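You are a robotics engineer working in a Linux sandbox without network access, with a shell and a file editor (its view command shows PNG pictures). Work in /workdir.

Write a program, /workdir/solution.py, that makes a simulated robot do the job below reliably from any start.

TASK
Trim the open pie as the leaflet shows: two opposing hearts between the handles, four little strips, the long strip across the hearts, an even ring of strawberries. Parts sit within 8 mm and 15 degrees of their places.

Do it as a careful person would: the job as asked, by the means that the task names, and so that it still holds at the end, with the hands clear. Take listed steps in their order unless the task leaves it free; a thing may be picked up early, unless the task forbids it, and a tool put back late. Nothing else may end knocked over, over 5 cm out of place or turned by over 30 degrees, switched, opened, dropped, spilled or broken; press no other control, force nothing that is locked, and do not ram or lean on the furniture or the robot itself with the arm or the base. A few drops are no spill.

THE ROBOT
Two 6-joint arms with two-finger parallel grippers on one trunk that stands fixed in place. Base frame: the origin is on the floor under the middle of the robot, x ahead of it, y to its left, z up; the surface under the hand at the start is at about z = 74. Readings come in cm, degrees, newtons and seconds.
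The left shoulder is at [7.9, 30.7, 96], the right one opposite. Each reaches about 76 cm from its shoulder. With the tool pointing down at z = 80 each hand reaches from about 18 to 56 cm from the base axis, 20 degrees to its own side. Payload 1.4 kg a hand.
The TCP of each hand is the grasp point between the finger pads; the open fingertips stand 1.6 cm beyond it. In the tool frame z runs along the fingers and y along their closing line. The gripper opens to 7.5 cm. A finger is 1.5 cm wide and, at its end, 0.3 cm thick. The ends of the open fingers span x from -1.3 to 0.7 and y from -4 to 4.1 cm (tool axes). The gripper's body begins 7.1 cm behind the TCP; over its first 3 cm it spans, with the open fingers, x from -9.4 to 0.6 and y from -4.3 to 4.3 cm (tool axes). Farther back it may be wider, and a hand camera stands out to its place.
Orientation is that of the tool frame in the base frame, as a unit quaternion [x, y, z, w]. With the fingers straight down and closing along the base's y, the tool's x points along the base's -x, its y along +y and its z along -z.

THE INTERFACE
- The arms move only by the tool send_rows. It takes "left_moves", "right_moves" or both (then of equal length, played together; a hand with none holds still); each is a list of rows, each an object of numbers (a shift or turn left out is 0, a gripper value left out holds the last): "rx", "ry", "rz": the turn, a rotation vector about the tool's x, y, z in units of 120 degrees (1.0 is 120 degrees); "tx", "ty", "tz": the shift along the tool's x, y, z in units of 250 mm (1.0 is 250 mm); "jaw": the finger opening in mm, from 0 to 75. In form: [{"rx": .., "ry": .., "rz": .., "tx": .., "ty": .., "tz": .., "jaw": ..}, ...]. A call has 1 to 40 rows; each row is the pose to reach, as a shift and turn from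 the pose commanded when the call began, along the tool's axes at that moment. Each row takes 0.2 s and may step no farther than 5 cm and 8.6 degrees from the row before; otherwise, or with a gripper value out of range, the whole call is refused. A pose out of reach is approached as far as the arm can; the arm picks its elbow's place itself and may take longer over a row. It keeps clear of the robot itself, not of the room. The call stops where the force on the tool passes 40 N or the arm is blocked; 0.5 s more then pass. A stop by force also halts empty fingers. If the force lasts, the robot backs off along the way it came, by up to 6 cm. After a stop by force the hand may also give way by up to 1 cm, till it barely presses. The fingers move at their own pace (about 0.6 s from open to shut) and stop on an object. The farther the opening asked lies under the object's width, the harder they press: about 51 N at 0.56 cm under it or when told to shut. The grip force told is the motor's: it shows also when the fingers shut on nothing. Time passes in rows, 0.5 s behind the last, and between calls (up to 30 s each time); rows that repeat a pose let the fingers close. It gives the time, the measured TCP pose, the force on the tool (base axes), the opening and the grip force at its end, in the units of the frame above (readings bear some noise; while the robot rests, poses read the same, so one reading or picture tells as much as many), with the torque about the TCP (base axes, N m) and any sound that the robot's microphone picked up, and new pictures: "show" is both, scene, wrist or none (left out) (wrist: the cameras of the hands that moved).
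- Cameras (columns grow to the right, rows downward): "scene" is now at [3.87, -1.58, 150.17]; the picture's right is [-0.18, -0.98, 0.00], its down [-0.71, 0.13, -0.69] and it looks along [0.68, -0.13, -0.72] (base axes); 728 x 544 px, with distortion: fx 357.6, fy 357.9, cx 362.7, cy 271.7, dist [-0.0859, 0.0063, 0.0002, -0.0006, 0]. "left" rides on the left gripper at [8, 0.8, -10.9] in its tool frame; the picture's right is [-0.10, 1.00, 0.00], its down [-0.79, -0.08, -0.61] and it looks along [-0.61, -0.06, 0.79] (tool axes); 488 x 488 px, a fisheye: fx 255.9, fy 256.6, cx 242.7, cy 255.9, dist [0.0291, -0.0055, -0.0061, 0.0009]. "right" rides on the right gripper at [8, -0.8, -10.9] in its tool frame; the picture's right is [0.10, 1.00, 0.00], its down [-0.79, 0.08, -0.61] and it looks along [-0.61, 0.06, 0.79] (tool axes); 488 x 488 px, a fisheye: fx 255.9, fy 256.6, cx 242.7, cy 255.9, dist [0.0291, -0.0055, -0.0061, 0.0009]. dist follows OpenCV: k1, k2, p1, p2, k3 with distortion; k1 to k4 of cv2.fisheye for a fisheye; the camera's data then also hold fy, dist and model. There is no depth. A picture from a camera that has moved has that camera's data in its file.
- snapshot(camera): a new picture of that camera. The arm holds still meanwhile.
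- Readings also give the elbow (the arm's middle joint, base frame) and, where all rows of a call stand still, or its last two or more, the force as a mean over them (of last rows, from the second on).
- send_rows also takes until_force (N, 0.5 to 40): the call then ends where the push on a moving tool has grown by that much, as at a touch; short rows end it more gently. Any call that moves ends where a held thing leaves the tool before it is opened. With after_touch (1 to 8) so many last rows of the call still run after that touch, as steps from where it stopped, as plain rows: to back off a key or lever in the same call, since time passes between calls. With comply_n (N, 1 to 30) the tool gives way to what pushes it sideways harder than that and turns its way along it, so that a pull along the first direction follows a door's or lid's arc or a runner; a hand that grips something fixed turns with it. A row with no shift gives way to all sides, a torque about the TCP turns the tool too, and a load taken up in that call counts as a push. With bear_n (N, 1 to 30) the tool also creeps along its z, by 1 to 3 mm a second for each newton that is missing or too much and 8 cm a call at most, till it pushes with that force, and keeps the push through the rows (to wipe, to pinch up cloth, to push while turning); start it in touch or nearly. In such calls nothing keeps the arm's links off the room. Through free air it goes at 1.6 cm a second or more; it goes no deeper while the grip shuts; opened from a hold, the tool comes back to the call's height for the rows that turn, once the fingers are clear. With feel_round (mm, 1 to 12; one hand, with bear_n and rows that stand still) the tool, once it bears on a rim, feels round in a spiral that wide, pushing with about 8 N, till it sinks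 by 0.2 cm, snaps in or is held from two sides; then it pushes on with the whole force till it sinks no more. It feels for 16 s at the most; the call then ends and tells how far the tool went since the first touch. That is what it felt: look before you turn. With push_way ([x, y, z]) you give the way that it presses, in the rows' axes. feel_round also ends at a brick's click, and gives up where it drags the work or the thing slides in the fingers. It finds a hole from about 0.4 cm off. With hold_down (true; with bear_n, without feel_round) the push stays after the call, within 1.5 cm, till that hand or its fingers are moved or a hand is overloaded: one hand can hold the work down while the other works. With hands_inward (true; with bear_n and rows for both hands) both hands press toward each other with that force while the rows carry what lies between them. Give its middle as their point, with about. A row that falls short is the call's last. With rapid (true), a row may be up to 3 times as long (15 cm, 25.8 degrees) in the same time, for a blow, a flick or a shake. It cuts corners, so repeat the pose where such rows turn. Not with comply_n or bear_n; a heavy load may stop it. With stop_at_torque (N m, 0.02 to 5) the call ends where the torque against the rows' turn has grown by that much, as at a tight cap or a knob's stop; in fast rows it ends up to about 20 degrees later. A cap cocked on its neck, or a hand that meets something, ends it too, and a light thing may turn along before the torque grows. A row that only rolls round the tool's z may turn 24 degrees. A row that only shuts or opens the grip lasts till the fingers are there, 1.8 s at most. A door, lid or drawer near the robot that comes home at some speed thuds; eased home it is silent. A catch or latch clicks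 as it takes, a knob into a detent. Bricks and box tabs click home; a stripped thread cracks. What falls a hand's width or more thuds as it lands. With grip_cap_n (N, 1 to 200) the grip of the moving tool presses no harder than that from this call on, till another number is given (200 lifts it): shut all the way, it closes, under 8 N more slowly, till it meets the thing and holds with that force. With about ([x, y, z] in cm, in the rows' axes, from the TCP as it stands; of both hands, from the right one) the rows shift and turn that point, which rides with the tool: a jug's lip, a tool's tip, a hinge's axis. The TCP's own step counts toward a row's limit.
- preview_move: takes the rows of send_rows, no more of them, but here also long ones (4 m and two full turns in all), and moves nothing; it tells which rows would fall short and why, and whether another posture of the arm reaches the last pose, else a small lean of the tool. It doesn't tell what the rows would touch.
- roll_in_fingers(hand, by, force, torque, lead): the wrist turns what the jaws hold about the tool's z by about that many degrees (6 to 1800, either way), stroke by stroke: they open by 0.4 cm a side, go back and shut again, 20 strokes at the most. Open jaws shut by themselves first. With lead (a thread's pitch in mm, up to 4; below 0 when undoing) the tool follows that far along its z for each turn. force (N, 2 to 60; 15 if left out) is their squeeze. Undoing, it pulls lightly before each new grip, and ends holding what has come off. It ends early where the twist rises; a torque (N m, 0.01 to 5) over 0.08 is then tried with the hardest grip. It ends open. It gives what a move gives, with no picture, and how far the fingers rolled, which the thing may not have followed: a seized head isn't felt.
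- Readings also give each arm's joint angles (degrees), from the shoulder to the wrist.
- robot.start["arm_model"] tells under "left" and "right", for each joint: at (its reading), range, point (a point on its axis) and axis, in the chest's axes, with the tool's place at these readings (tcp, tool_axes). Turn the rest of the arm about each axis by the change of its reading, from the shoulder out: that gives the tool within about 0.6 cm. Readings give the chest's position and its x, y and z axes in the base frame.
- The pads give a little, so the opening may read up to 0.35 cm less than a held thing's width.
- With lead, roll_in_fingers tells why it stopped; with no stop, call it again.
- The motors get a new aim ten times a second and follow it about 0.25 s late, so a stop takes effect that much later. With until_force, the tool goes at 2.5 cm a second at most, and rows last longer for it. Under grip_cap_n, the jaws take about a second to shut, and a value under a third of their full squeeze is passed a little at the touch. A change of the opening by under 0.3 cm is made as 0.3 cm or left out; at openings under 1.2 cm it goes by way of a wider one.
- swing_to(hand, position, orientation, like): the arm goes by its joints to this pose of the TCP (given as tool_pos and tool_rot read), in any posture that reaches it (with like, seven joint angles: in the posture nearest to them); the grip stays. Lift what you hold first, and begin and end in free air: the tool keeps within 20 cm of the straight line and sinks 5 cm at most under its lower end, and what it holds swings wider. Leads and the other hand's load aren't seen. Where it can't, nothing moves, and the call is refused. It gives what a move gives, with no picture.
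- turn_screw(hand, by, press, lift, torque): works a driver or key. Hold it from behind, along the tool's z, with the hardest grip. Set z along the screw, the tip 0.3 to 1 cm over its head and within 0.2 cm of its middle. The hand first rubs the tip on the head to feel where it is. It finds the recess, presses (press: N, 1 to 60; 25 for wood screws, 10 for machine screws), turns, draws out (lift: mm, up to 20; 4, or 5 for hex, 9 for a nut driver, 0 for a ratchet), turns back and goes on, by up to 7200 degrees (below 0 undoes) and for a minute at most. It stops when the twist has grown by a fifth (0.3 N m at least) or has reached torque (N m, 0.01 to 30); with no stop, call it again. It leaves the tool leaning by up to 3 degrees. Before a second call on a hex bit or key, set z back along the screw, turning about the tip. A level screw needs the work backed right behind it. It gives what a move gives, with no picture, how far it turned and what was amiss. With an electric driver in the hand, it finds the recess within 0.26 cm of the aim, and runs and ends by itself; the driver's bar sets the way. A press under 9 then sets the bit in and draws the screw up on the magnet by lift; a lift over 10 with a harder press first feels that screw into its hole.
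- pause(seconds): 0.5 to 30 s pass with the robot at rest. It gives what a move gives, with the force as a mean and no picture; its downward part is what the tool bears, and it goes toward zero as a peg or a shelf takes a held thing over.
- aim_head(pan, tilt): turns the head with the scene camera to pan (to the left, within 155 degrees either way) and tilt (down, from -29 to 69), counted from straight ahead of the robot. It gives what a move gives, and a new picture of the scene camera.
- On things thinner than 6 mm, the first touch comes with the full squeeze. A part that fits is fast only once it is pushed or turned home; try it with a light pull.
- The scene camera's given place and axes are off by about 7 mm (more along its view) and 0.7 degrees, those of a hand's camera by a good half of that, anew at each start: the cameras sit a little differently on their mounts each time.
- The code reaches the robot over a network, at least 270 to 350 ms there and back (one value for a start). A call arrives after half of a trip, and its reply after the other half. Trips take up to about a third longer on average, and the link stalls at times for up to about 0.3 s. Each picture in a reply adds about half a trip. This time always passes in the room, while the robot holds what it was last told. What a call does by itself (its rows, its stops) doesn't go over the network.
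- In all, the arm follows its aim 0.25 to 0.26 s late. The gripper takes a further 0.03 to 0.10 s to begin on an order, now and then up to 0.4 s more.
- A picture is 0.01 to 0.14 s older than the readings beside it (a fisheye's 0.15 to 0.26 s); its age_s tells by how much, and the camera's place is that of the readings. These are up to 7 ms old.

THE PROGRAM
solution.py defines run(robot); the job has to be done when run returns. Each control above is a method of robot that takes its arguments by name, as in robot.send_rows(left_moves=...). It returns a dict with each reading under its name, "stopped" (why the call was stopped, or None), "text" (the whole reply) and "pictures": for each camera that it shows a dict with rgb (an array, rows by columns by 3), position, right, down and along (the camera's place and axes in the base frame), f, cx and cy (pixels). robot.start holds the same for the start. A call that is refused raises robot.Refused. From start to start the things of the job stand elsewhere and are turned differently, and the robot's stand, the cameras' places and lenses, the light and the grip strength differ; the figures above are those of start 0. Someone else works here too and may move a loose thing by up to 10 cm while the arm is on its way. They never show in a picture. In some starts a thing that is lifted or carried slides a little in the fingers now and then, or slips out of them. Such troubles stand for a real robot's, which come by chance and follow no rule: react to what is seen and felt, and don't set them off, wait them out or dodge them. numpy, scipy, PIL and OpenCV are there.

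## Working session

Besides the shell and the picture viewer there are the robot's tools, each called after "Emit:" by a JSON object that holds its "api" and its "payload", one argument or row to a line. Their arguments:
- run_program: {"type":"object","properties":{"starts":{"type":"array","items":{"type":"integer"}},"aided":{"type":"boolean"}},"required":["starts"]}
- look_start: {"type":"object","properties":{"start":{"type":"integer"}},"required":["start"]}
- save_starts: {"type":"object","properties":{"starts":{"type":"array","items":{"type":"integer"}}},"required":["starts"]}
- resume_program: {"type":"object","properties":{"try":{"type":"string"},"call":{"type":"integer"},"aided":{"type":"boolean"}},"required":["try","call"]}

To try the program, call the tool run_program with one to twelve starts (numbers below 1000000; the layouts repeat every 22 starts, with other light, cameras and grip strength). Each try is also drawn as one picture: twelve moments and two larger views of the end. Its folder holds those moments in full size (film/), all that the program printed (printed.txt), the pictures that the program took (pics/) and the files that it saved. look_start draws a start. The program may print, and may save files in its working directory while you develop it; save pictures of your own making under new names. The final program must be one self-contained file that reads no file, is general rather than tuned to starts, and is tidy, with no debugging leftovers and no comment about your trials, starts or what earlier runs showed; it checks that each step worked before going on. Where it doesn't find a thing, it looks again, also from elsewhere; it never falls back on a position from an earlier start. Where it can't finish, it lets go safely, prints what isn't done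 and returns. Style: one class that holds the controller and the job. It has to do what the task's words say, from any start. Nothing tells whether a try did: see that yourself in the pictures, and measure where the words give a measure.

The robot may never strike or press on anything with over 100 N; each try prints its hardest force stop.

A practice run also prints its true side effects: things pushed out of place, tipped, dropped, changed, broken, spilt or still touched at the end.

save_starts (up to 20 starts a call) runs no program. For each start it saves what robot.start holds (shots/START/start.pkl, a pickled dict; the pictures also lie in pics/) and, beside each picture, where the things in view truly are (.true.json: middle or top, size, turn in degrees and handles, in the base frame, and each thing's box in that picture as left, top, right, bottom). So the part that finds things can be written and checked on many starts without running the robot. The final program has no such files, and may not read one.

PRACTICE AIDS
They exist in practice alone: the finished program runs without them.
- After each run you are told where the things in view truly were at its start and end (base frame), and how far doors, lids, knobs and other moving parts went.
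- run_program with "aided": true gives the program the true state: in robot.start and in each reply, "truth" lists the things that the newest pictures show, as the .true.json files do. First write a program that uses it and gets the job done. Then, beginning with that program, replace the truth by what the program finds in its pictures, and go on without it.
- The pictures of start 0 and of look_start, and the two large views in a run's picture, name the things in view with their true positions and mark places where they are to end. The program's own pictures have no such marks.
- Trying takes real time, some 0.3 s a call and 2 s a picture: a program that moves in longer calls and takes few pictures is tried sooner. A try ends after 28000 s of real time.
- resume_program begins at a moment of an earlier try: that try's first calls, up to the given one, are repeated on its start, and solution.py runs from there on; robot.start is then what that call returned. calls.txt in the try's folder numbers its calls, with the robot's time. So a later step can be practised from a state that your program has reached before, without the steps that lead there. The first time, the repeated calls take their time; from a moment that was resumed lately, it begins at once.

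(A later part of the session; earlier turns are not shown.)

```bash
cd /workdir; ls; ls src dev; wc -l src/*.py; cat src/p1_head.py
```

```text
dev
pics
runs
shots
solution.py
src
start0
tmp
dev:
a1.py
a10.py
a2.py
a3.py
a4.py
a5.py
a6.py
a7.py
a8.py
a9.py
air.py
b1.py
b2.py
b3.py
b4.py
base.py
build.py
c1.py
c2.py
cl.py
d1.py
d2.py
d3.py
d4.py
d5.py
d6.py
devlog.py
e1.py
e2.py
e3.py
e4.py
e5.py
e6.py
e7.py
e8.py
e9.py
ed.py
exp1.py
f1.py
f2.py
far.py
fit.py
fr.py
gf.py
lg.sh
lib.py
m1.py
m2.py
m3.py
off.py
plot.py
show.py
t1.py
t2.py
t3.py
t4.py
xbody.py
xfar.py
xgrip.py
xhold.py
xrake.py

src:
p1_head.py
p2_see.py
p3_move.py
p4_plan.py
p5_job.py
  407 src/p1_head.py
  429 src/p2_see.py
  253 src/p3_move.py
  130 src/p4_plan.py
  358 src/p5_job.py
 1577 total
"""Trim the pie: two hearts, four little strips, the long strip, then a ring of strawberries.

The arms' readings are some degrees off, so one Kalman filter holds the errors of both arms and
of all cameras together with the poses of the things. It is fed with the things' outlines in every
picture. Lengths are in cm, angles in degrees, poses are 4 x 4 matrices in the base frame.
"""
import cv2
import numpy as np
from scipy import ndimage
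from scipy.spatial.transform import Rotation

X, Y, Z = 0, 1, 2
HANDS = ("left", "right")
SIDE = {"left": 1, "right": -1}

# Heights in the room.
TABLE, BOARD, FILLING, CRUST, HANDLE, CLUTTER = 74.0, 74.8, 78.3, 79.3, 78.05, 90.0
PASTRY_THICKNESS, BOARD_SIZE = 0.8, np.array([24.0, 18.0])
LYING_TILT, RIGHTING_LEAN = 106.0, 20.0

# The arm. Joints: swivel, shoulder, elbow, wrist pitch, wrist yaw, roll.
ARM_BASE, SHOULDER, UPPER_ARM, FOREARM, WRIST = (6.0, 30.0, 96.02), 2.02, 26.39, 25.2, 7.42
WRIST_TO_TCP, ELBOW_KINK, STRAIGHTEST = np.array([4.39, 0.0, 16.6]), 13.72, 7.0
JOINT_LOW = np.array([-140.0, -85.0, 1.0, -71.0, -85.0, -115.0])
JOINT_HIGH = np.array([140.0, 115.0, 155.0, 99.0, 85.0, 115.0])
JOINT_COMFORT = np.array([10.0, 10.0, 45.0, 12.0, 20.0, 15.0])
FRICTION_LAG, BACKLASH = np.array([0.27, 0.8, 0.4, 0.27, 0.35, 0.32]), 0.18
STIFFNESS = np.array([1.35, 1.35, 1.35, 0.25, 0.17, 0.12])  # N m per degree
PLATFORM_EDGE, PLATFORM_ROOM = np.array([11.0, 82.0]), 8.0  # the robot's own front edge (x, z)
PARKED = np.array([62.0, 0.0, 88.0, 90.0, 0.0, 0.0])
ROW_KEYS, ROW_UNITS = ("tx", "ty", "tz", "rx", "ry", "rz"), np.array([25.0] * 3 + [120.0] * 3)
HEAD_AIMS = ((-10.0, 55.0), (-35.0, 50.0), (15.0, 55.0))
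PULL_FORCE, HOVER, HOOK_GAP, RELAY_COST = 10.5, 5.0, 1.0, 3.0
FAR = 69.5  # from this far out a standing berry is drawn nearer before it is taken
GAP, WIDER = 0.68, 0.61  # how much wider than a thing the fingers open, and more where there is room

# An arm's part of the filter's state, and how far each entry may be off at first.
OFFSET, LOCAL, STAND, MOUNT, SLACK = slice(0, 6), slice(6, 12), slice(12, 18), slice(18, 24), 24
LOCAL_SPREAD = np.array([0.1, 0.12, 0.12, 0.2, 0.25, 0.15])
ARM_SPREAD = np.r_[[2.2] * 6, LOCAL_SPREAD, 1, 1, 1, 0.7, 1, 0.3, [0.35] * 3, [0.45] * 3, 0.08]
HEAD_SPREAD = np.array([0.7, 0.7, 1.2, 0.7, 0.7, 0.7])
SEATED, SLID = (0.15, 0.06, 0.12, 1.0, 2.0, 1.5), (0.6, 0.1, 0.6, 4.0, 15.0, 4.0)

# The map of the table.
CELL, MAP_CORNER, MAP_SHAPE = 0.25, np.array([0.0, -105.0]), (440, 720)
MARGINS = (0.25, 0.75, 1.5)


def shift(by):
    by = np.asarray(by, float)
    pose = np.tile(np.eye(4), by.shape[:-1] + (1, 1))
    pose[..., :3, 3] = by
    return pose


def turn(axis, angle):
    angle = np.radians(angle)
    pose = np.tile(np.eye(4), np.shape(angle) + (1, 1))
    a, b = (axis + 1) % 3, (axis + 2) % 3
    pose[..., a, a] = pose[..., b, b] = np.cos(angle)
    pose[..., b, a], pose[..., a, b] = np.sin(angle), -np.sin(angle)
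    return pose


def rigid(six):
    """The pose for a shift and a rotation vector."""
    six = np.asarray(six, float)
    pose = shift(six[..., :3])
    pose[..., :3, :3] = Rotation.from_rotvec(six[..., 3:], degrees=True).as_matrix()
    return pose


def unrigid(pose):
    vector = Rotation.from_matrix(pose[..., :3, :3]).as_rotvec(degrees=True)
    return np.concatenate([pose[..., :3, 3], vector], -1)


def inverse(pose):
    return np.linalg.inv(pose)


def apply(pose, points):
    return points @ np.swapaxes(pose[..., :3, :3], -1, -2) + pose[..., None, :3, 3]


def length(vectors):
    return np.linalg.norm(vectors, axis=-1)


def unit(vectors):
    return vectors / (length(vectors)[..., None] + 1e-12)


def bearing(vectors):
    return np.degrees(np.arctan2(vectors[..., Y], vectors[..., X]))


def wrap(angle, period=360.0):
    return (angle + period / 2) % period - period / 2


def combinations(*values):
    return [grid.ravel() for grid in np.meshgrid(*values, indexing="ij")]


def disc(radius):
    return cv2.getStructuringElement(cv2.MORPH_ELLIPSE, (2 * int(round(radius)) + 1,) * 2)


def fill_hull(image, pixels, value, rim=0):
    hull = cv2.convexHull(np.clip(np.round(pixels), -9999, 9999).astype(np.int32))
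    cv2.fillConvexPoly(image, hull, value)
    if rim:
        cv2.polylines(image, [hull], True, value, 2 * rim)


def cells(points):
    """The map's (row, column) for points of the room."""
    index = np.round((np.asarray(points)[..., :2] - MAP_CORNER) / CELL).astype(int)
    return np.clip(index[..., 0], 0, MAP_SHAPE[0] - 1), np.clip(index[..., 1], 0, MAP_SHAPE[1] - 1)


def draw(image, points, value):
    fill_hull(image, (points[:, 1::-1] - MAP_CORNER[::-1]) / CELL, value)


def hand_turn(heading, tilt, roll=0.0):
    """Fingers down, then tipped forward along a heading, then rolled."""
    return turn(Z, heading) @ turn(Y, 180.0 - np.asarray(tilt)) @ turn(Z, roll)


def arm_base(hand):
    return np.array(ARM_BASE) * [1, SIDE[hand], 1]


def forward(q):
    """The tool's pose relative to the arm's base."""
    pose = turn(Z, q[..., 0]) @ shift([SHOULDER, 0, 0])
    for joint, link in ((1, UPPER_ARM), (2, FOREARM), (3, WRIST)):
        pose = pose @ turn(Y, q[..., joint]) @ shift([0, 0, link])
    return pose @ turn(X, q[..., 4]) @ turn(Z, q[..., 5]) @ shift(WRIST_TO_TCP)


def backward(pose):
    """The joints for a pose relative to the arm's base; beyond its reach the arm is at its straightest."""
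    wrist = pose[..., :3, 3] - pose[..., :3, :3] @ WRIST_TO_TCP
    swivel = bearing(wrist)
    rest = turn(Z, -swivel) @ pose
    pitch = np.arctan2(rest[..., 0, 2], rest[..., 2, 2]) % (2 * np.pi)
    yaw = -np.arcsin(np.clip(rest[..., 1, 2], -1, 1))
    roll = np.arctan2(rest[..., 1, 0], rest[..., 1, 1])
    out = length(wrist[..., :2]) - SHOULDER - WRIST * np.sin(pitch)
    up = wrist[..., Z] - WRIST * np.cos(pitch)
    cosine = (out ** 2 + up ** 2 - UPPER_ARM ** 2 - FOREARM ** 2) / (2 * UPPER_ARM * FOREARM)
    elbow = np.maximum(np.arccos(np.clip(cosine, -1, 1)), np.radians(STRAIGHTEST))
    lift = np.arctan2(out, up) - np.arctan2(FOREARM * np.sin(elbow), UPPER_ARM + FOREARM * np.cos(elbow))
    return np.degrees(np.stack([np.radians(swivel), lift, elbow, pitch - lift - elbow, yaw, roll], -1))


def prism(outline, low, high):
    return np.vstack([np.c_[outline, np.full(len(outline), z)] for z in (low, high)])


def slab(long, wide):
    return prism(np.array([[1, 1], [-1, 1], [-1, -1], [1, -1]]) * [long / 2, wide / 2], -0.4, 0.4)


def circle(radius, count=24):
    angle = np.arange(count) * 2 * np.pi / count
    return np.c_[radius * np.cos(angle), radius * np.sin(angle)]


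def revolved(profile, count=24):
    return np.vstack([np.c_[circle(radius, count), np.full(count, z)] for z, radius in profile])


def heart_shape():
    angle = np.radians(np.linspace(-47, 90, 10))
    lobe = np.c_[1.2 + 1.3 * np.cos(angle), 0.8 + 1.3 * np.sin(angle)]
    return prism(np.vstack([lobe, lobe * [-1, 1], [[0, -2.1]]]), -0.4, 0.4)


def loft(sections, gap):
    """Points on the sides of a body given by its sections (z, x from, x to, y from, y to)."""
    sections, points = np.array(sections, float), []
    for z in np.linspace(sections[0, 0], sections[-1, 0], int(np.ptp(sections[:, 0]) / gap) + 2):
        x0, x1, y0, y1 = (np.interp(z, sections[:, 0], sections[:, k]) for k in range(1, 5))
        xs, ys = (np.linspace(a, b, int((b - a) / gap) + 2) for a, b in ((x0, x1), (y0, y1)))
        points += [(x, y, z) for x in xs for y in ys if x in (x0, x1) or y in (y0, y1)]
    return np.array(points)


# Shapes about their middles (the pie: about its foot, handles along x).
SHAPES = {
    "heart": heart_shape(),
    "little strip": slab(3.6, 1.4),
    "long strip": slab(11.6, 1.1),
    "berry": revolved([(-1.7, 1.03), (-1.3, 1.28), (-0.6, 1.36), (0.65, 1.07), (1.3, 0.68), (1.7, 0.28)]),
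    "pie": revolved([(0.0, 11.0), (4.2, 13.15), (4.9, 13.0), (5.3, 12.3)], 36),
}
HALF_HANDLE = np.array([[12.5, 3.55], [14.9, 2.95], [15.5, 2.6], [15.8, 1.9]])
HANDLE_SHAPE = prism(np.vstack([HALF_HANDLE, HALF_HANDLE * [1, -1]]), HANDLE - TABLE - 0.45, HANDLE - TABLE)
HANDLE_SHAPES = (HANDLE_SHAPE, HANDLE_SHAPE * [-1, 1, 1])
CRUST_RINGS = np.array([np.c_[circle(radius + crimp * np.sin(np.arange(96) * np.pi / 2), 96), np.full(96, z)]
                        for radius, crimp, z in ((11.04, 0.135, 4.2), (11.03, 0.07, 4.7), (11.63, 0.0, 5.3))])

# The hand in the tool frame; a finger's y counts outward from its pad.
FINGER_END = loft([(-1.4, -3.4, 0.7, 0, 1.08), (1.6, -0.4, 0.7, 0, 0.3)], 0.7)
FINGER_ROOT = loft([(-5.6, -10.5, 0.7, 0, 2.7), (-3.8, -6.0, 0.7, 0, 2.1), (-1.4, -3.4, 0.7, 0, 1.3)], 1.8)
PALM = loft([(-9.5, -10.5, 0.7, -4.6, 4.6), (-5.6, -10.5, 0.7, -4.6, 4.6)], 2.4)
MOTOR = loft([(-15.0, -7.5, -1.4, -3.1, 3.1), (-9.5, -7.5, -1.4, -3.1, 3.1)], 4.0)
CAMERA_BOX = np.array([(x, y, z) for y in (-1.2, 0.0, 1.2)
                       for x, z in ((9.2, -10.3), (10.7, -12.2), (7.3, -11.8), (8.8, -13.7))])
HAND_CORNERS = np.array([[10.0, 0.0, -12.0], [-10.5, 4.6, -7.5], [-10.5, -4.6, -7.5]])

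# The leaflet: what goes where on the pie (along the handles, across them, turn), in its order.
DESIGN = (
    [("heart", -2.9, 0.0, 0.0), ("heart", 2.9, 0.0, 180.0)]
    + [("little strip", 2.75 * u, 4.87 * v, -29.0 * u * v) for u in (-1, 1) for v in (-1, 1)]
    + [("long strip", 0.0, 0.0, 0.0)]
    + [("berry", u, v, 0.0) for u, v in circle(9.0, 10)]
)
RING = [index for index, (kind, *_) in enumerate(DESIGN) if kind == "berry"]
SYMMETRY = {"heart": 360.0, "little strip": 180.0, "long strip": 180.0, "berry": 15.0, "pie": 180.0}

# Where pastry can be pinched: x, y, the hand's heading, the width between the pads, and a cost.
PINCHES = {
    "heart": [(-0.64 * side, 0.2, 43.0 * side + about, 4.23, 0.0) for side in (1, -1) for about in (0, 180)]
    + [(0.0, 0.8, heading, 5.0, 0.5) for heading in (90, 270)],
    "little strip": [(0.0, 0.0, 0.0, 1.4, 0.7), (0.0, 0.0, 90.0, 3.6, 0.0)],
    "long strip": [(0.0, 0.0, 0.0, 1.1, 0.0)],
}
# Where a berry can be pinched: height on its axis, how far along the fingers, the width, and a cost.
BERRY_PINCHES = ((-0.6, 1.0, 2.79, 0.0), (-0.2, 1.15, 2.7, 0.6), (0.2, 1.4, 2.5, 1.5))


class Record:
    def __init__(self, **fields):
        self.__dict__.update(fields)


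class Trouble(Exception):
    """A step could not be done."""


def fingers(shape, jaw):
    return [(shape + [0, jaw / 2, 0]) * [1, side, 1] for side in (1, -1)]


def hand_points(jaw):
    """Points on the fingers' ends, and on the rest of the hand."""
    return np.vstack(fingers(FINGER_END, jaw)), np.vstack([*fingers(FINGER_ROOT, jaw), PALM, MOTOR, CAMERA_BOX])


def clearance(points, heights):
    return np.min(points[..., Z] - heights[cells(points)], -1)


def raised(pose, by):
    return shift([0.0, 0.0, by]) @ pose


def backed(tool, by):
    """A tool pose drawn back: straight up, but along the fingers too where one of them is above the other."""
    slant = 8.0 * np.maximum(abs(tool[..., Z, Y, None]) - 0.1, 0.0)
    return shift(by * unit([0.0, 0.0, 1.0] - slant * tool[..., :3, Z])) @ tool


def alike(kind, poses):
    """All the poses in which a thing is as good as in the given ones, along a new axis."""
    lying = kind == "berry" and poses[..., Z, Z].max() < 0.8
    return poses[..., None, :, :] @ turn(Z, np.arange(0, 360, 360 if lying else SYMMETRY[kind]))


def resting_pose(kind, spot, floor, yaw, lean=0.0):
    """The pose of a thing that touches the floor under a spot, leaning over toward its yaw."""
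    height = -apply(turn(Y, lean), SHAPES[kind])[:, Z].min()
    return shift([spot[X], spot[Y], floor + height]) @ turn(Z, yaw) @ turn(Y, lean)


def holds_for(kind, lying):
    """The ways to hold a thing: the tool's pose in the thing's frame, the open and shut jaw, and a cost."""
    ways = []
    for tilt in np.arange(-38, 72, 4):
        for x, y, heading, width, cost in PINCHES.get(kind, ()):
            tool = shift([x, y, 0.0]) @ hand_turn(heading, tilt) @ shift([-0.2, 0.0, -1.3])
            ways.append((raised(tool, -0.17 - apply(tool, FINGER_END * [1, 0, 1])[:, Z].min()), width, cost))
        for height, depth, width, cost in BERRY_PINCHES[:(2 if lying else 3) * (kind == "berry")]:
            rolls = (0, -22, 22) if tilt > 52 else (0,)
            turns = [(turn(Y, -LYING_TILT * lying) @ hand_turn(heading, tilt, roll), abs(roll) / 20)
                     for roll in rolls for heading in (0, 180)[:1 + lying]]
            ways += [(shift([0.0, 0.0, height]) @ pose @ shift([-0.15, 0.0, -depth]), width, cost + more)
                     for pose, more in turns]
    return [Record(tool=tool, width=width, jaw=width + GAP, cost=cost) for tool, width, cost in ways]


def rough_holds(lying):
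    """Holds on a berry from any side, also with the hand rolled over to reach far. It may turn in these."""
    level, holds = turn(Y, LYING_TILT * lying), []
    shape, belly = apply(level, SHAPES["berry"]), apply(level, np.array([[0.0, 0.0, -0.3]]))[0]
    slants = [(tilt + abs(roll) / 3, roll) for roll in np.r_[-45:-15:5, 20:50:5] for tilt in (42, 44, 46, 48)]
    for heading in np.arange(0, 360 if lying else 1, 15):
        for tilt, roll in slants + [(tilt, 0) for tilt in range(-20, 60, 12)]:
            tool = shift(belly) @ hand_turn(heading, tilt, roll) @ shift([-0.15, 0.0, -1.25])
            across = apply(inverse(tool), shape)[:, Y]
            tool, width = tool @ shift([0.0, (across.min() + across.max()) / 2, 0.0]), np.ptp(across)
            jaw = width + GAP + 0.3 * (roll == 0)
            lift = max(shape[:, Z].min() + 0.03 - apply(tool, hand_points(jaw)[0])[:, Z].min(), 0.0)
            upward = tool[Z, :3] * [1, 0, 1]
            holds.append(Record(tool=inverse(level) @ tool @ shift(lift * upward / (upward @ upward)),
                                width=width, jaw=jaw, cost=3.0 * lift + (roll / 25) ** 2 + 2 * (width - 2.7)))
    return holds


def project(lens, points):
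    """Pixels for points in the camera's frame."""
    k = lens["dist"]
    if lens["model"] == "fisheye":
        radius = length(points[:, :2]) + 1e-9
        angle = np.minimum(np.arctan2(radius, points[:, Z]), 1.6)
        flat = points[:, :2] * (angle * np.polyval([*k[3::-1], 1], angle ** 2) / radius)[:, None]
    else:
        x, y = np.clip(points[:, :2] / np.maximum(points[:, 2:], 1e-3), -1.6, 1.6).T
        square = x * x + y * y
        gain = np.polyval([k[4], k[1], k[0], 1], square)
        flat = np.c_[x * gain + 2 * k[2] * x * y + k[3] * (square + 2 * x * x),
                     y * gain + 2 * k[3] * x * y + k[2] * (square + 2 * y * y)]
    return flat * [lens["f"], lens["fy"]] + [lens["cx"], lens["cy"]]


def rays(lens, pixels):
    """Unit rays in the camera's frame for pixels."""
    k = np.asarray(lens["dist"], float)
    flat = (np.asarray(pixels, float) - [lens["cx"], lens["cy"]]) / [lens["f"], lens["fy"]]
    if lens["model"] != "fisheye":
        return unit(np.c_[cv2.undistortPoints(flat[:, None], np.eye(3), k)[:, 0], np.ones(len(flat))])
    angle = radius = length(flat)
    for _ in range(5):
        angle = radius / np.polyval([*k[3::-1], 1], np.minimum(angle, 1.6) ** 2)
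    return np.c_[unit(flat) * np.sin(angle)[:, None], np.cos(angle)]


def sample(image, pixels, outside=0.0):
    pixels = pixels.astype(np.float32).reshape(len(pixels), -1, 2)
    return cv2.remap(image, pixels[..., 0], pixels[..., 1], cv2.INTER_LINEAR, borderValue=outside)


def outline(shape, eye, count):
    """Points along a convex shape's outline as seen from eye, and the outward normals there."""
    sight = shape - eye
    along = unit(sight.mean(0))
    across = unit(np.cross(along, [0.31, 0.83, 0.47]))
    flat = np.c_[sight @ across, sight @ np.cross(along, across)] / np.maximum(sight @ along, 1e-3)[:, None]
    ring = cv2.convexHull(flat.astype(np.float32), returnPoints=False).ravel()
    ring = np.r_[ring, ring[0]]
    run = np.r_[0, np.cumsum(length(np.diff(flat[ring], axis=0)))]
    at = (np.arange(count) + 0.5) * run[-1] / count
    points = np.stack([np.interp(at, run, shape[ring, k]) for k in range(3)], -1)
    edge = np.searchsorted(run, at)
    normals = unit(np.cross(shape[ring[edge]] - shape[ring[edge - 1]], points - eye))
    return points, normals * np.sign(np.sum(normals * (points - shape.mean(0)), 1))[:, None]


def filling_outline(eye):
    """Where the filling ends in a picture: at the crust's foot, or behind its shoulder or its crest."""
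    normals = unit(np.cross(np.cross(CRUST_RINGS, [0, 0, 1.0]), CRUST_RINGS - eye))
    normals *= np.sign(np.sum(normals[..., :2] * CRUST_RINGS[..., :2], -1))[..., None]
    at = np.digitize(-normals[1, :, Z], [0.0, 0.7]), np.arange(CRUST_RINGS.shape[1])
    return CRUST_RINGS[at], normals[at]


def handles_outline(eye):
    """The handles' outlines as far as they show beside the crust."""
    points, normals = np.concatenate([outline(handle, eye, 48) for handle in HANDLE_SHAPES], 1)
    at_crust = points + (eye - points) * ((5.0 - points[:, Z]) / (eye[Z] - points[:, Z]))[:, None]
    shown = (length(points[:, :2]) > 14.2) & (length(at_crust[:, :2]) > 13.4)
    return points[shown], normals[shown]


def find_board(field):
    """The corners of the board whose rim shows best in a field that is laid over the map."""
    slopes = np.array(np.gradient(cv2.GaussianBlur(field, (0, 0), 1.0)))
    slopes /= np.maximum(np.hypot(*slopes), 0.25)

    def match(yaw):
        board, corners = np.zeros((131, 131), np.float32), cv2.boxPoints(((65, 65), tuple(BOARD_SIZE / CELL), yaw))
        fill_hull(board, corners, 1)
        score = sum(cv2.filter2D(slope, -1, rim) for slope, rim in zip(slopes, np.gradient(board)))
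        return score.max(), corners - 65 + np.unravel_index(np.argmax(score), score.shape)[::-1]

    return max(map(match, np.arange(0.0, 180.0, 3.0)), key=lambda found: found[0])[1]


def find_edges(fields, pixels, normals, reach):
    """How far along each normal a field steps down, and whether one does. The first field that does counts."""
    steps = np.arange(-np.ceil(reach) - 3, np.ceil(reach) + 3.1, 0.5)
    lines, steps = pixels[:, None] + steps[:, None] * normals[:, None], steps[1:-1]
    offsets, found = np.zeros(len(pixels)), np.zeros(len(pixels), bool)
    for field in fields:
        drop = -8 * ndimage.gaussian_filter1d(sample(field, lines), 2.0, axis=1, order=1, mode="nearest")
        before, here, after = drop[:, :-2], drop[:, 1:-1], drop[:, 2:]
        peak = (here >= before) & (here > after) & (here > 0.35) & (abs(steps) <= reach)
        best = np.argmax(peak * np.minimum(here, 1.0) * np.exp(-(steps / reach) ** 2), 1)
        at = np.arange(len(best)), best
        fine = 0.25 * (before[at] - after[at]) / np.minimum(before[at] - 2 * here[at] + after[at], -1e-6)
        offsets, found = np.where(found, offsets, steps[best] + np.clip(fine, -0.3, 0.3)), found | peak[at]
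    return offsets, found
```

```bash
cd /workdir; cat src/p2_see.py
```

```text
class PieTrimmer:
    def __init__(self, robot):
        self.robot, self.reading = robot, robot.start
        self.state, self.spread = np.zeros(0), np.zeros((0, 0))
        self.head = self.allot(HEAD_SPREAD)
        self.arms = {hand: self.new_arm(hand) for hand in HANDS}
        self.pie = self.new_thing("pie")
        self.parts = [self.new_thing(kind) for kind, *_ in DESIGN]
        self.tint, self.looks = {}, 0
        self.ground = np.full(MAP_SHAPE, TABLE, np.float32)
        self.table, self.clutter = np.ones(MAP_SHAPE, bool), np.zeros(MAP_SHAPE, bool)
        self.reserved = np.zeros(MAP_SHAPE, bool)

    # ---- What is known: the filter's state ----

    def allot(self, spread):
        slots = np.arange(len(spread)) + len(self.state)
        self.state = np.r_[self.state, np.zeros(len(spread))]
        self.spread = np.pad(self.spread, (0, len(spread)))
        self.spread[slots, slots] = np.square(spread)
        return slots

    def new_arm(self, hand):
        q = self.joints(hand)
        mount = inverse(shift(arm_base(hand)) @ forward(q)) @ self.told_pose(self.reading["pictures"][hand])
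        arm = Record(slots=self.allot(ARM_SPREAD), mount=mount, last_look=q, lean=0.0, command=q, in_step=False,
                     lag=FRICTION_LAG.copy(), sag=np.zeros(6), parked=False, held=None)
        self.state[arm.slots[SLACK]] = BACKLASH
        return arm

    def new_thing(self, kind):
        return Record(kind=kind, slots=self.allot(np.zeros(6)), origin=None, hand=None, seen=-1, lost=True,
                      sought=False, place=None, setbacks=0, doubts=0)

    def joints(self, hand):
        angles, side = self.reading[hand + "_joint angles"], SIDE[hand]
        return np.array([-side * angles[0], angles[1], angles[3] - ELBOW_KINK, angles[4] + ELBOW_KINK,
                         -side * (angles[5] - 90), -side * angles[6]])

    def jaw(self, hand):
        return self.reading[hand + "_gripper_width"]

    def arm_errors(self, hand, state):
        """Where the arm's base truly is, and by how much its joints truly differ from their readings."""
        arm = self.arms[hand]
        errors = state[..., arm.slots]
        offset = errors[..., OFFSET] + errors[..., LOCAL]
        offset[..., 0] -= errors[..., SLACK] * arm.lean
        return shift(arm_base(hand)) @ rigid(errors[..., STAND]), offset

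    def tool_pose(self, hand, q=None, state=None):
        base, offset = self.arm_errors(hand, self.state if state is None else state)
        return base @ forward((self.joints(hand) if q is None else q) + offset)

    def joints_for(self, hand, pose):
        base, offset = self.arm_errors(hand, self.state)
        return backward(inverse(base) @ pose) - offset

    @staticmethod
    def told_pose(picture):
        pose = shift(picture["position"])
        left, _, right = np.linalg.svd(np.transpose([picture[axis] for axis in ("right", "down", "along")]))
        pose[:3, :3] = left @ right
        return pose

    def camera_pose(self, view, state=None):
        state = self.state if state is None else state
        if view.camera == "scene":
            return self.told_pose(view.lens) @ rigid(state[..., self.head])
        arm = self.arms[view.camera]
        return self.tool_pose(view.camera, state=state) @ arm.mount @ rigid(state[..., arm.slots[MOUNT]])

    def local_pose(self, thing, state=None):
        """A thing's pose in the room, or in the hand that holds it."""
        if thing.kind == "fingers":
            return thing.origin
        error = rigid((self.state if state is None else state)[..., thing.slots])
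        pose = error @ thing.origin
        pose[..., :3, 3] = error[..., :3, 3] + thing.origin[:3, 3]
        return pose

    def pose(self, thing, state=None):
        pose = self.local_pose(thing, state)
        return self.tool_pose(thing.hand, state=state) @ pose if thing.hand else pose

    def position(self, thing):
        return self.pose(thing)[:3, 3]

    def suppose(self, thing, pose, spread, hand=None):
        """Forget where the thing was, and take it to be about here."""
        thing.origin, thing.hand = pose, hand
        self.state[thing.slots] = self.spread[thing.slots] = self.spread[:, thing.slots] = 0
        self.spread[thing.slots, thing.slots] = np.square(spread)

    def suppose_resting(self, thing, spot, yaw, lying=False, spread=(1.5, 30.0)):
        floor, doubt = self.floor_under(thing, spot)
        pose = resting_pose(thing.kind, spot, floor, yaw, LYING_TILT * lying)
        rock = 0.02 if thing is self.pie else 0.3 + 10 * doubt
        spin = 0.0 if thing.kind == "berry" and not lying else spread[1]
        self.suppose(thing, pose, [spread[0], spread[0], doubt, rock, rock, spin])

    def floor_under(self, thing, spot):
        """The height of what a thing at this spot rests on, and how sure that is."""
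        if thing is self.pie:
            return TABLE, 0.02
        if self.on_pie(spot):
            under = [other for other in self.resting() if other is not thing and other.kind == "heart"
                     and thing.kind == "long strip" and length(self.position(other)[:2] - spot[:2]) < 5]
            return FILLING + PASTRY_THICKNESS * bool(under), 0.08
        around = self.ground[cells(spot[:2] + circle(1.5, 8))]
        if np.ptp(around) == 0:
            return float(around[0]), 0.04
        return (TABLE + BOARD) / 2, 0.4

    def on_pie(self, spot):
        return self.pie.origin is not None and length(spot[:2] - self.position(self.pie)[:2]) < 12.0

    def resting(self):
        return [part for part in self.parts if part.origin is not None and not part.hand]

    def is_lying(self, thing):
        return thing.kind == "berry" and self.pose(thing)[Z, Z] < 0.8

    def yaw(self, thing, pose=None):
        pose = self.pose(thing) if pose is None else pose
        return bearing(pose[:3, Z] if thing.kind == "berry" and pose[Z, Z] < 0.8 else pose[:3, X])

    # ---- Seeing ----

    def make_view(self, camera, picture):
        """Turn a picture into colour fields, and mark what the hand itself hides."""
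        view = Record(camera=camera, lens=picture)
        image = cv2.GaussianBlur(np.asarray(picture["rgb"], np.float32), (0, 0), 0.8)
        view.hidden = np.ones(image.shape[:2], np.uint8)
        view.hidden[4:-4, 4:-4] = 0
        if camera != "scene":
            rows, columns = np.indices(view.hidden.shape)
            view.hidden[np.hypot(columns - picture["cx"], rows - picture["cy"]) > 1.08 * picture["f"]] = 1
        if camera not in self.tint:
            pixels = self.pixels(view, np.c_[(*combinations(np.arange(28, 76), np.arange(-70, 40)),
                                              np.full(48 * 110, TABLE))])
            colours = sample(image, pixels)[:, 0]
            grey = colours[(colours.min(1) > 50) & (np.ptp(colours, axis=1) < 0.22 * colours.max(1))]
            self.tint[camera] = np.median(grey / grey.mean(1, keepdims=True), 0) if len(grey) else np.ones(3)
        view.image = image / self.tint[camera].astype(np.float32)
        red, green, blue = np.moveaxis(view.image, -1, 0)
        redness = (red - green) / (red + green + 8)
        cream = np.clip(((green - blue) / (green + blue + 30) - 0.2 * np.maximum(redness, 0)) / 0.085, 0, 1)
        ripe = 1.15 * np.log(np.maximum(red - green, 17) + 10) + 2.35 * np.maximum((red - blue) / (red + blue + 8), 0.45)
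        view.fields = {"ripe": cv2.morphologyEx(ripe - 4.85, cv2.MORPH_CLOSE, disc(2)), "red": np.clip(redness / 0.45, 0, 1), "cream": cream,
                       "pale": np.clip((0.38 - redness) / 0.3, 0, 1), "filling": np.clip((redness - 0.12) / 0.4, 0, 1),
                       "blue": np.clip((blue - red) / (blue + red + 20) / 0.065, 0, 1),
                       "dark": -np.log(red + 12) / 0.7, "bright": np.log(red + 12) / 0.3}
        return view

    def pixels(self, view, points):
        return project(view.lens, apply(inverse(self.camera_pose(view)), points))

    def hide_hand(self, view):
        jaw, tool = self.jaw(view.camera), self.tool_pose(view.camera)
        for solid in (*fingers(FINGER_END, jaw), *fingers(FINGER_ROOT, jaw), PALM, MOTOR):
            fill_hull(view.hidden, self.pixels(view, apply(tool, solid)), 1, rim=3)

    def silhouettes(self, view, things, rim):
        mask = np.zeros_like(view.hidden)
        into_camera = inverse(self.camera_pose(view))
        for thing in things:
            points = apply(into_camera @ self.pose(thing), SHAPES[thing.kind])
            if unit(points.mean(0))[Z] > 0.1:
                fill_hull(mask, project(view.lens, points), 1, rim)
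        return mask

    def crust_mask(self, view):
        mask, pie = self.silhouettes(view, [self.pie], 1), self.pose(self.pie)
        filling = filling_outline((inverse(pie) @ self.camera_pose(view))[:3, 3])[0] * [0.97, 0.97, 1]
        fill_hull(mask, self.pixels(view, apply(pie, filling)), 0)
        return mask

    def edges_of(self, view, thing, eye):
        """The outlines of a thing that can be followed: points, normals, colour fields and model error."""
        if thing.kind == "pie":
            return [(*filling_outline(eye), ["filling"], 0.08), (*handles_outline(eye), ["blue"], 0.06)]
        if thing.kind == "fingers":
            pairs = [outline(finger, eye, 70) for finger in fingers(FINGER_END, self.jaw(view.camera))]
            return [(points[points[:, Z] > -0.5], normals[points[:, Z] > -0.5], ["dark"], 0.03)
                    for points, normals in pairs]
        points, normals = outline(self.arms[thing.hand].held.shape if thing.hand else SHAPES[thing.kind], eye, 40)
        real = (thing.kind != "heart") | (abs(points[:, X]) > 0.9) | (points[:, Y] < 0)
        if thing.kind == "berry":
            return [(points, normals, *((["ripe"], 0.12) if self.is_on_pie(thing) else (["red", "ripe"], 0.035)))]
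        return [(points[real], normals[real], ["pale", "cream"], 0.035)]

    def fit(self, view, thing):
        """Pull a thing's outline onto the edges in a view. Gives the filter's update and how well it fits."""
        camera_slots = self.head if view.camera == "scene" else self.arms[view.camera].slots
        slots = thing.slots if thing.hand and thing.kind != "fingers" else np.r_[camera_slots, thing.slots]
        prior = self.spread[np.ix_(slots, slots)]
        nudges = np.zeros((len(slots) + 1, len(self.state)))
        nudges[np.arange(len(slots)) + 1, slots] = 1e-3
        others = [other for other in self.parts if other is not thing and not other.lost]
        covered = self.silhouettes(view, others, 2) | view.hidden
        if thing.kind in PINCHES and not self.pie.lost:
            covered |= self.crust_mask(view)
        behind_pie = covered | self.silhouettes(view, [self.pie] * (thing is not self.pie and not self.pie.lost), 2)
        change, reach, focal = np.zeros(len(slots)), None, view.lens["f"]
        result = Record(shown=0.0, misfit=1.0, surprise=0.0, gain=None)
        for rounds_left in range(12, 0, -1):
            states = self.state + nudges
            states[:, slots] += change
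            poses = self.pose(thing, states)
            relative = inverse(self.camera_pose(view, states)) @ poses
            if unit(relative[0, :3, 3])[Z] < 0.2:
                return result
            found, total, shown = [], 0, 0
            for points, normals, fields, error in self.edges_of(view, thing, inverse(relative[0])[:3, 3]):
                if not len(points):
                    continue
                seen_at = apply(relative, points)
                normals = normals @ relative[0, :3, :3].T
                pixels = project(view.lens, seen_at[0])
                across = unit(project(view.lens, seen_at[0] + 0.01 * normals) - pixels)
                scale = focal / length(seen_at[0])
                slope = 1e3 * np.einsum("nkj,kj->kn", seen_at[1:] - seen_at[0], normals) * scale[:, None]
                if reach is None:
                    reach = np.clip(2 + 2.5 * np.sqrt(np.sum(slope @ prior * slope, 1).mean()), 4, 70)
                offset, good = find_edges([view.fields[name] for name in fields], pixels, across, reach)
                low = apply(poses[0], points)[:, Z] < FILLING - 0.5
                free = [np.where(low, sample(behind_pie, at, 1)[:, 0], sample(covered, at, 1)[:, 0]) == 0
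                        for at in (pixels, pixels + offset[:, None] * across)]
                total, shown = total + len(points), shown + free[0].sum()
                miss = np.sum(rays(view.lens, pixels + offset[:, None] * across) * normals, 1) * focal
                found.append(np.c_[miss, np.hypot(0.3, error * scale), slope][good & free[0] & free[1]])
            found = np.vstack(found)
            result.shown = shown / total
            if len(found) < 8:
                return Record(shown=result.shown, misfit=1.0, surprise=0.0, gain=None)
            miss, noise, slope = found[:, 0], found[:, 1], found[:, 2:]
            weight = 1 / (1 + (miss / np.maximum(reach / 2, 2 * noise)) ** 2) ** 2 / noise ** 2
            weight *= min(1.0, (30 if thing is self.pie else 12) / shown)
            weights = np.diag(weight) - np.outer(weight, weight) / (weight.sum() + 4.0)
            information = slope.T @ weights @ slope
            solver = np.linalg.inv(np.eye(len(slots)) + information @ prior)
            gain = solver @ slope.T @ weights @ (miss + slope @ change)
            step, change = slope @ (prior @ gain - change), prior @ gain
            if reach <= 3 and (abs(step).max() < 0.3 or rounds_left == 1):
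                break
            reach = max(3.0, min(0.65 * reach, 3.0 * 1.6 ** (rounds_left - 3)))
        miss = miss - step
        miss -= np.clip(np.median(miss), -1, 1)
        result.misfit = (np.minimum((miss / (3 * noise)) ** 2, 1).sum() + shown - len(miss)) / shown
        result.surprise, result.slots = gain @ prior @ gain, slots
        result.gain, result.shrink = gain, solver @ information
        return result

    def accept(self, thing, fit):
        link = self.spread[:, fit.slots]
        self.state += link @ fit.gain
        self.spread -= link @ fit.shrink @ link.T
        self.spread = (self.spread + self.spread.T) / 2
        thing.seen, thing.lost, thing.sought, thing.doubts = self.looks, False, False, 0

    def try_guess(self, view, thing, guess):
        self.suppose_resting(thing, *guess, spread=(2.0, 12.0) if thing is self.pie else (0.6, 25.0))
        return self.fit(view, thing)

    def best_guess(self, view, thing, spot):
        """The resting pose (spot, yaw, lying) near a spot in which a thing fits a view best, and its misfit."""
        if thing.kind == "berry":
            in_ring = self.on_pie(spot) and any(length(self.goals(index)[0, :2, 3] - spot[:2]) < 0.9 for index in RING)
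            guesses = [(spot, 0.0, False)] + [(spot, yaw, True) for yaw in range(0, 360, 45) if not in_ring]
        else:
            count = {"heart": 10, "little strip": 5, "long strip": 12, "pie": 12}[thing.kind]
            guesses = [(spot, yaw, False) for yaw in np.arange(count) * SYMMETRY[thing.kind] / count]
        before, scores = (self.state.copy(), self.spread.copy(), thing.origin), []
        for guess in guesses:
            fit = self.try_guess(view, thing, guess)
            scores.append(fit.misfit + 0.04 * guess[2] + (fit.shown < 0.45))
        self.state, self.spread, thing.origin = before
        return Record(guess=guesses[np.argmin(scores)], misfit=min(scores))

    def adopt(self, view, thing, guess):
        before = None if thing.origin is None else self.pose(thing)
        fit = self.try_guess(view, thing, guess)
        if fit.gain is not None:
            self.accept(thing, fit)
        if thing is self.pie and before is not None:
            self.take_along(before)

    def take_along(self, before):
        """The pie has moved from this pose, and with it all that lies on it."""
        after = min(alike("pie", self.pose(self.pie)), key=lambda pose: -pose[:3, X] @ before[:3, X])
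        self.pie.origin = self.pie.origin @ inverse(self.pose(self.pie)) @ after
        for part in self.resting():
            if length(self.position(part)[:2] - before[:2, 3]) < 12.0:
                self.suppose(part, after @ inverse(before) @ self.pose(part), [0.3, 0.3, 0.08, 1.0, 1.0, 2.0])

    def follow(self, view, thing):
        """Check a thing at the place where it is believed to be. A part on the pie is given one more chance."""
        fit = self.fit(view, thing)
        good = fit.shown > 0.3 and fit.misfit < 0.45 and fit.surprise < 25
        eye = self.camera_pose(view)[:3, 3]
        distance = length(self.position(thing) - eye)
        near = distance < 36 and (eye[Z] - FILLING > 0.42 * distance or not self.is_on_pie(thing))
        gone = fit.shown > 0.6 and (near or view.camera == "scene") and (fit.misfit > 0.6 or fit.surprise > 25)
        settled = thing is not self.pie and self.is_on_pie(thing) and not thing.lost
        thing.doubts += gone
        vague = not good or thing.kind == "berry" and fit.misfit > 0.12
        if near and fit.shown > 0.6 and (thing.doubts > 1 if settled else vague):
            best = self.best_guess(view, thing, self.position(thing))
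            if best.misfit < (0.6 * fit.misfit if good else 0.3) and not self.is_taken(thing, best.guess[0]):
                return self.adopt(view, thing, best.guess)
        if good:
            self.accept(thing, fit)
        elif gone and thing.doubts > settled:
            thing.lost = True

    def follow_held(self, view, hand):
        """See how the thing sits in the fingers; it may have slid."""
        held = self.arms[hand].held
        for spread, misfit in ((SEATED, 0.25), (SLID, 0.3)):
            self.suppose(held.thing, held.seat, spread, hand)
            fit = self.fit(view, held.thing)
            if fit.misfit < misfit and fit.surprise < 12:
                self.accept(held.thing, fit)
                held.seat = self.local_pose(held.thing) if spread is SLID else held.seat
                return
        self.suppose(held.thing, held.seat, SEATED, hand)

    def is_taken(self, thing, spot):
        return any(other is not thing and other.kind == thing.kind and not other.lost
                   and length(self.position(other)[:2] - spot[:2]) < 1.5 for other in self.resting())

    def candidates(self, view, kind):
        """Spots where a patch of the kind's colour and size shows that no known thing accounts for."""
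        known = [thing for thing in self.parts if not thing.lost and kind != "pie"]
        mask = view.fields["red" if kind in ("berry", "pie") else "cream"] > 0.55
        if kind == "berry" and not self.pie.lost:
            filling = mask & (self.silhouettes(view, [self.pie], 2) > 0)
            fallen = any(part.lost and part.origin is not None and part.kind == kind for part in self.parts)
            level = np.median(view.fields["ripe"][filling]) + 0.6 if fallen and filling.any() else np.inf
            mask &= ~filling | (view.fields["ripe"] > level)
        mask &= (view.hidden == 0) & (self.silhouettes(view, known, 2) == 0)
        mask = cv2.morphologyEx(mask.astype(np.uint8), cv2.MORPH_OPEN, disc(1))
        mask = cv2.morphologyEx(mask, cv2.MORPH_CLOSE, disc(1))
        count, labels, stats, middles = cv2.connectedComponentsWithStats(mask)
        least, most = {"heart": (7, 26), "little strip": (2, 9), "long strip": (6, 22),
                       "berry": (2.5, 24), "pie": (100, 480)}[kind]
        camera, spots = self.camera_pose(view), []
        for label in np.flatnonzero(stats[1:, cv2.CC_STAT_AREA] > 15) + 1:
            pixels = middles[label][None]
            if kind == "berry":
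                depth = ndimage.gaussian_filter(ndimage.distance_transform_edt(labels == label), 1.0)
                tops = (depth == ndimage.maximum_filter(depth, 5)) & (depth > 0.7 * depth.max())
                pixels = np.argwhere(tops)[:4, ::-1]
            for ray in rays(view.lens, pixels) @ camera[:3, :3].T:
                if ray[Z] > -0.2:
                    continue
                upper, lower = (camera[:3, 3] + ray * (height - camera[Z, 3]) / ray[Z]
                                for height in (FILLING + 0.4, BOARD + (0.9 if kind == "berry" else 0.4)))
                spot = upper if kind == "pie" or self.on_pie(upper) else lower
                area = stats[label, cv2.CC_STAT_AREA] * (length(spot - camera[:3, 3]) / view.lens["f"]) ** 2
                by_table = self.table[cells(spot[:2] + circle(8.0))].any() and not self.clutter[cells(spot)]
                if least < area < most and by_table and min(self.reaches(spot)) < 81:
                    spots.append(spot)
        return spots

    def discover(self, view, kind):
        """Give the lost things of a kind the unexplained patches that fit best."""
        lost = [thing for thing in (self.pie, *self.parts) if thing.kind == kind and thing.lost and not thing.hand]
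        finds = [self.best_guess(view, lost[0], spot) for spot in (self.candidates(view, kind) if lost else [])]
        for find in sorted(finds, key=lambda find: find.misfit):
            spot = find.guess[0]
            lost.sort(key=lambda thing: 15 if thing.origin is None else length(self.position(thing) - spot))
            if lost and find.misfit < 0.35 and not self.is_taken(lost[0], spot):
                self.adopt(view, lost.pop(0), find.guess)

    def study(self, view):
        """Bring everything that is known up to date with a view."""
        self.looks += 1
        if view.camera != "scene":
            arm, q = self.arms[view.camera], self.joints(view.camera)
            kept, slots = 0.93 * np.exp(-length(q - arm.last_look) / 50), arm.slots[LOCAL]
            arm.last_look = q
            self.state[slots] *= kept
            self.spread[slots] *= kept
            self.spread[:, slots] *= kept
            self.spread[slots, slots] += (1 - kept ** 2) * LOCAL_SPREAD ** 2
            if not arm.held:
                tips = Record(kind="fingers", slots=np.zeros(0, int), origin=np.eye(4), hand=view.camera)
                fit = self.fit(view, tips)
                if fit.misfit < 0.4:
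                    self.accept(tips, fit)
            self.hide_hand(view)
            if arm.held:
                self.follow_held(view, view.camera)
        if self.pie.origin is not None:
            self.follow(view, self.pie)
        self.discover(view, "pie")
        middle = self.camera_pose(view)[:3, 3]
        for thing in sorted(self.resting(), key=lambda part: length(self.position(part) - middle)):
            self.follow(view, thing)
        for kind in ("long strip", "heart", "little strip", "berry"):
            self.discover(view, kind)

    def map_table(self, view):
        """Map the table's top, the two boards on it, and whatever else stands there."""
        rows, columns = np.indices(MAP_SHAPE).reshape(2, -1)
        points = np.c_[np.c_[rows, columns] * CELL + MAP_CORNER, np.full(len(rows), BOARD)]
        pixels = self.pixels(view, points).reshape(MAP_SHAPE + (2,))
        image = np.log(cv2.GaussianBlur(view.image, (0, 0), 1.2) + 10)
        rough = np.hypot(cv2.Sobel(image, -1, 1, 0), cv2.Sobel(image, -1, 0, 1)).max(2) / 8
        plain = (rough < 0.022) & (np.ptp(image, axis=2) < 0.17) & (view.hidden == 0)
        patches = []
        for field, narrowest in ((plain, 6), (view.fields["red"] > 0.6, 12)):
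            mask = cv2.morphologyEx(sample(field.astype(np.uint8), pixels), cv2.MORPH_OPEN, disc(narrowest))
            _, labels, stats, _ = cv2.connectedComponentsWithStats(mask, connectivity=4)
            patches.append(labels == np.argmax(stats[1:, cv2.CC_STAT_AREA]) + 1)
        table, accounted = np.zeros(MAP_SHAPE, np.uint8), patches[0].astype(np.uint8)
        fill_hull(table, np.argwhere(patches[0])[:, ::-1], 1)
        fill_hull(accounted, np.argwhere(patches[1])[:, ::-1], 1, rim=int(6 / CELL))
        self.table, self.ground[:] = table > 0, TABLE
        for field in (image.min(2) / 0.2, view.fields["red"] / 0.4):
            corners = find_board(sample(field, pixels))
            fill_hull(self.ground, corners, BOARD)
            fill_hull(accounted, corners, 1, rim=int(3 / CELL))
        unknown = (self.table & (accounted == 0)).astype(np.uint8)
        self.clutter = cv2.morphologyEx(unknown, cv2.MORPH_OPEN, disc(5.5 / CELL)) > 0
```

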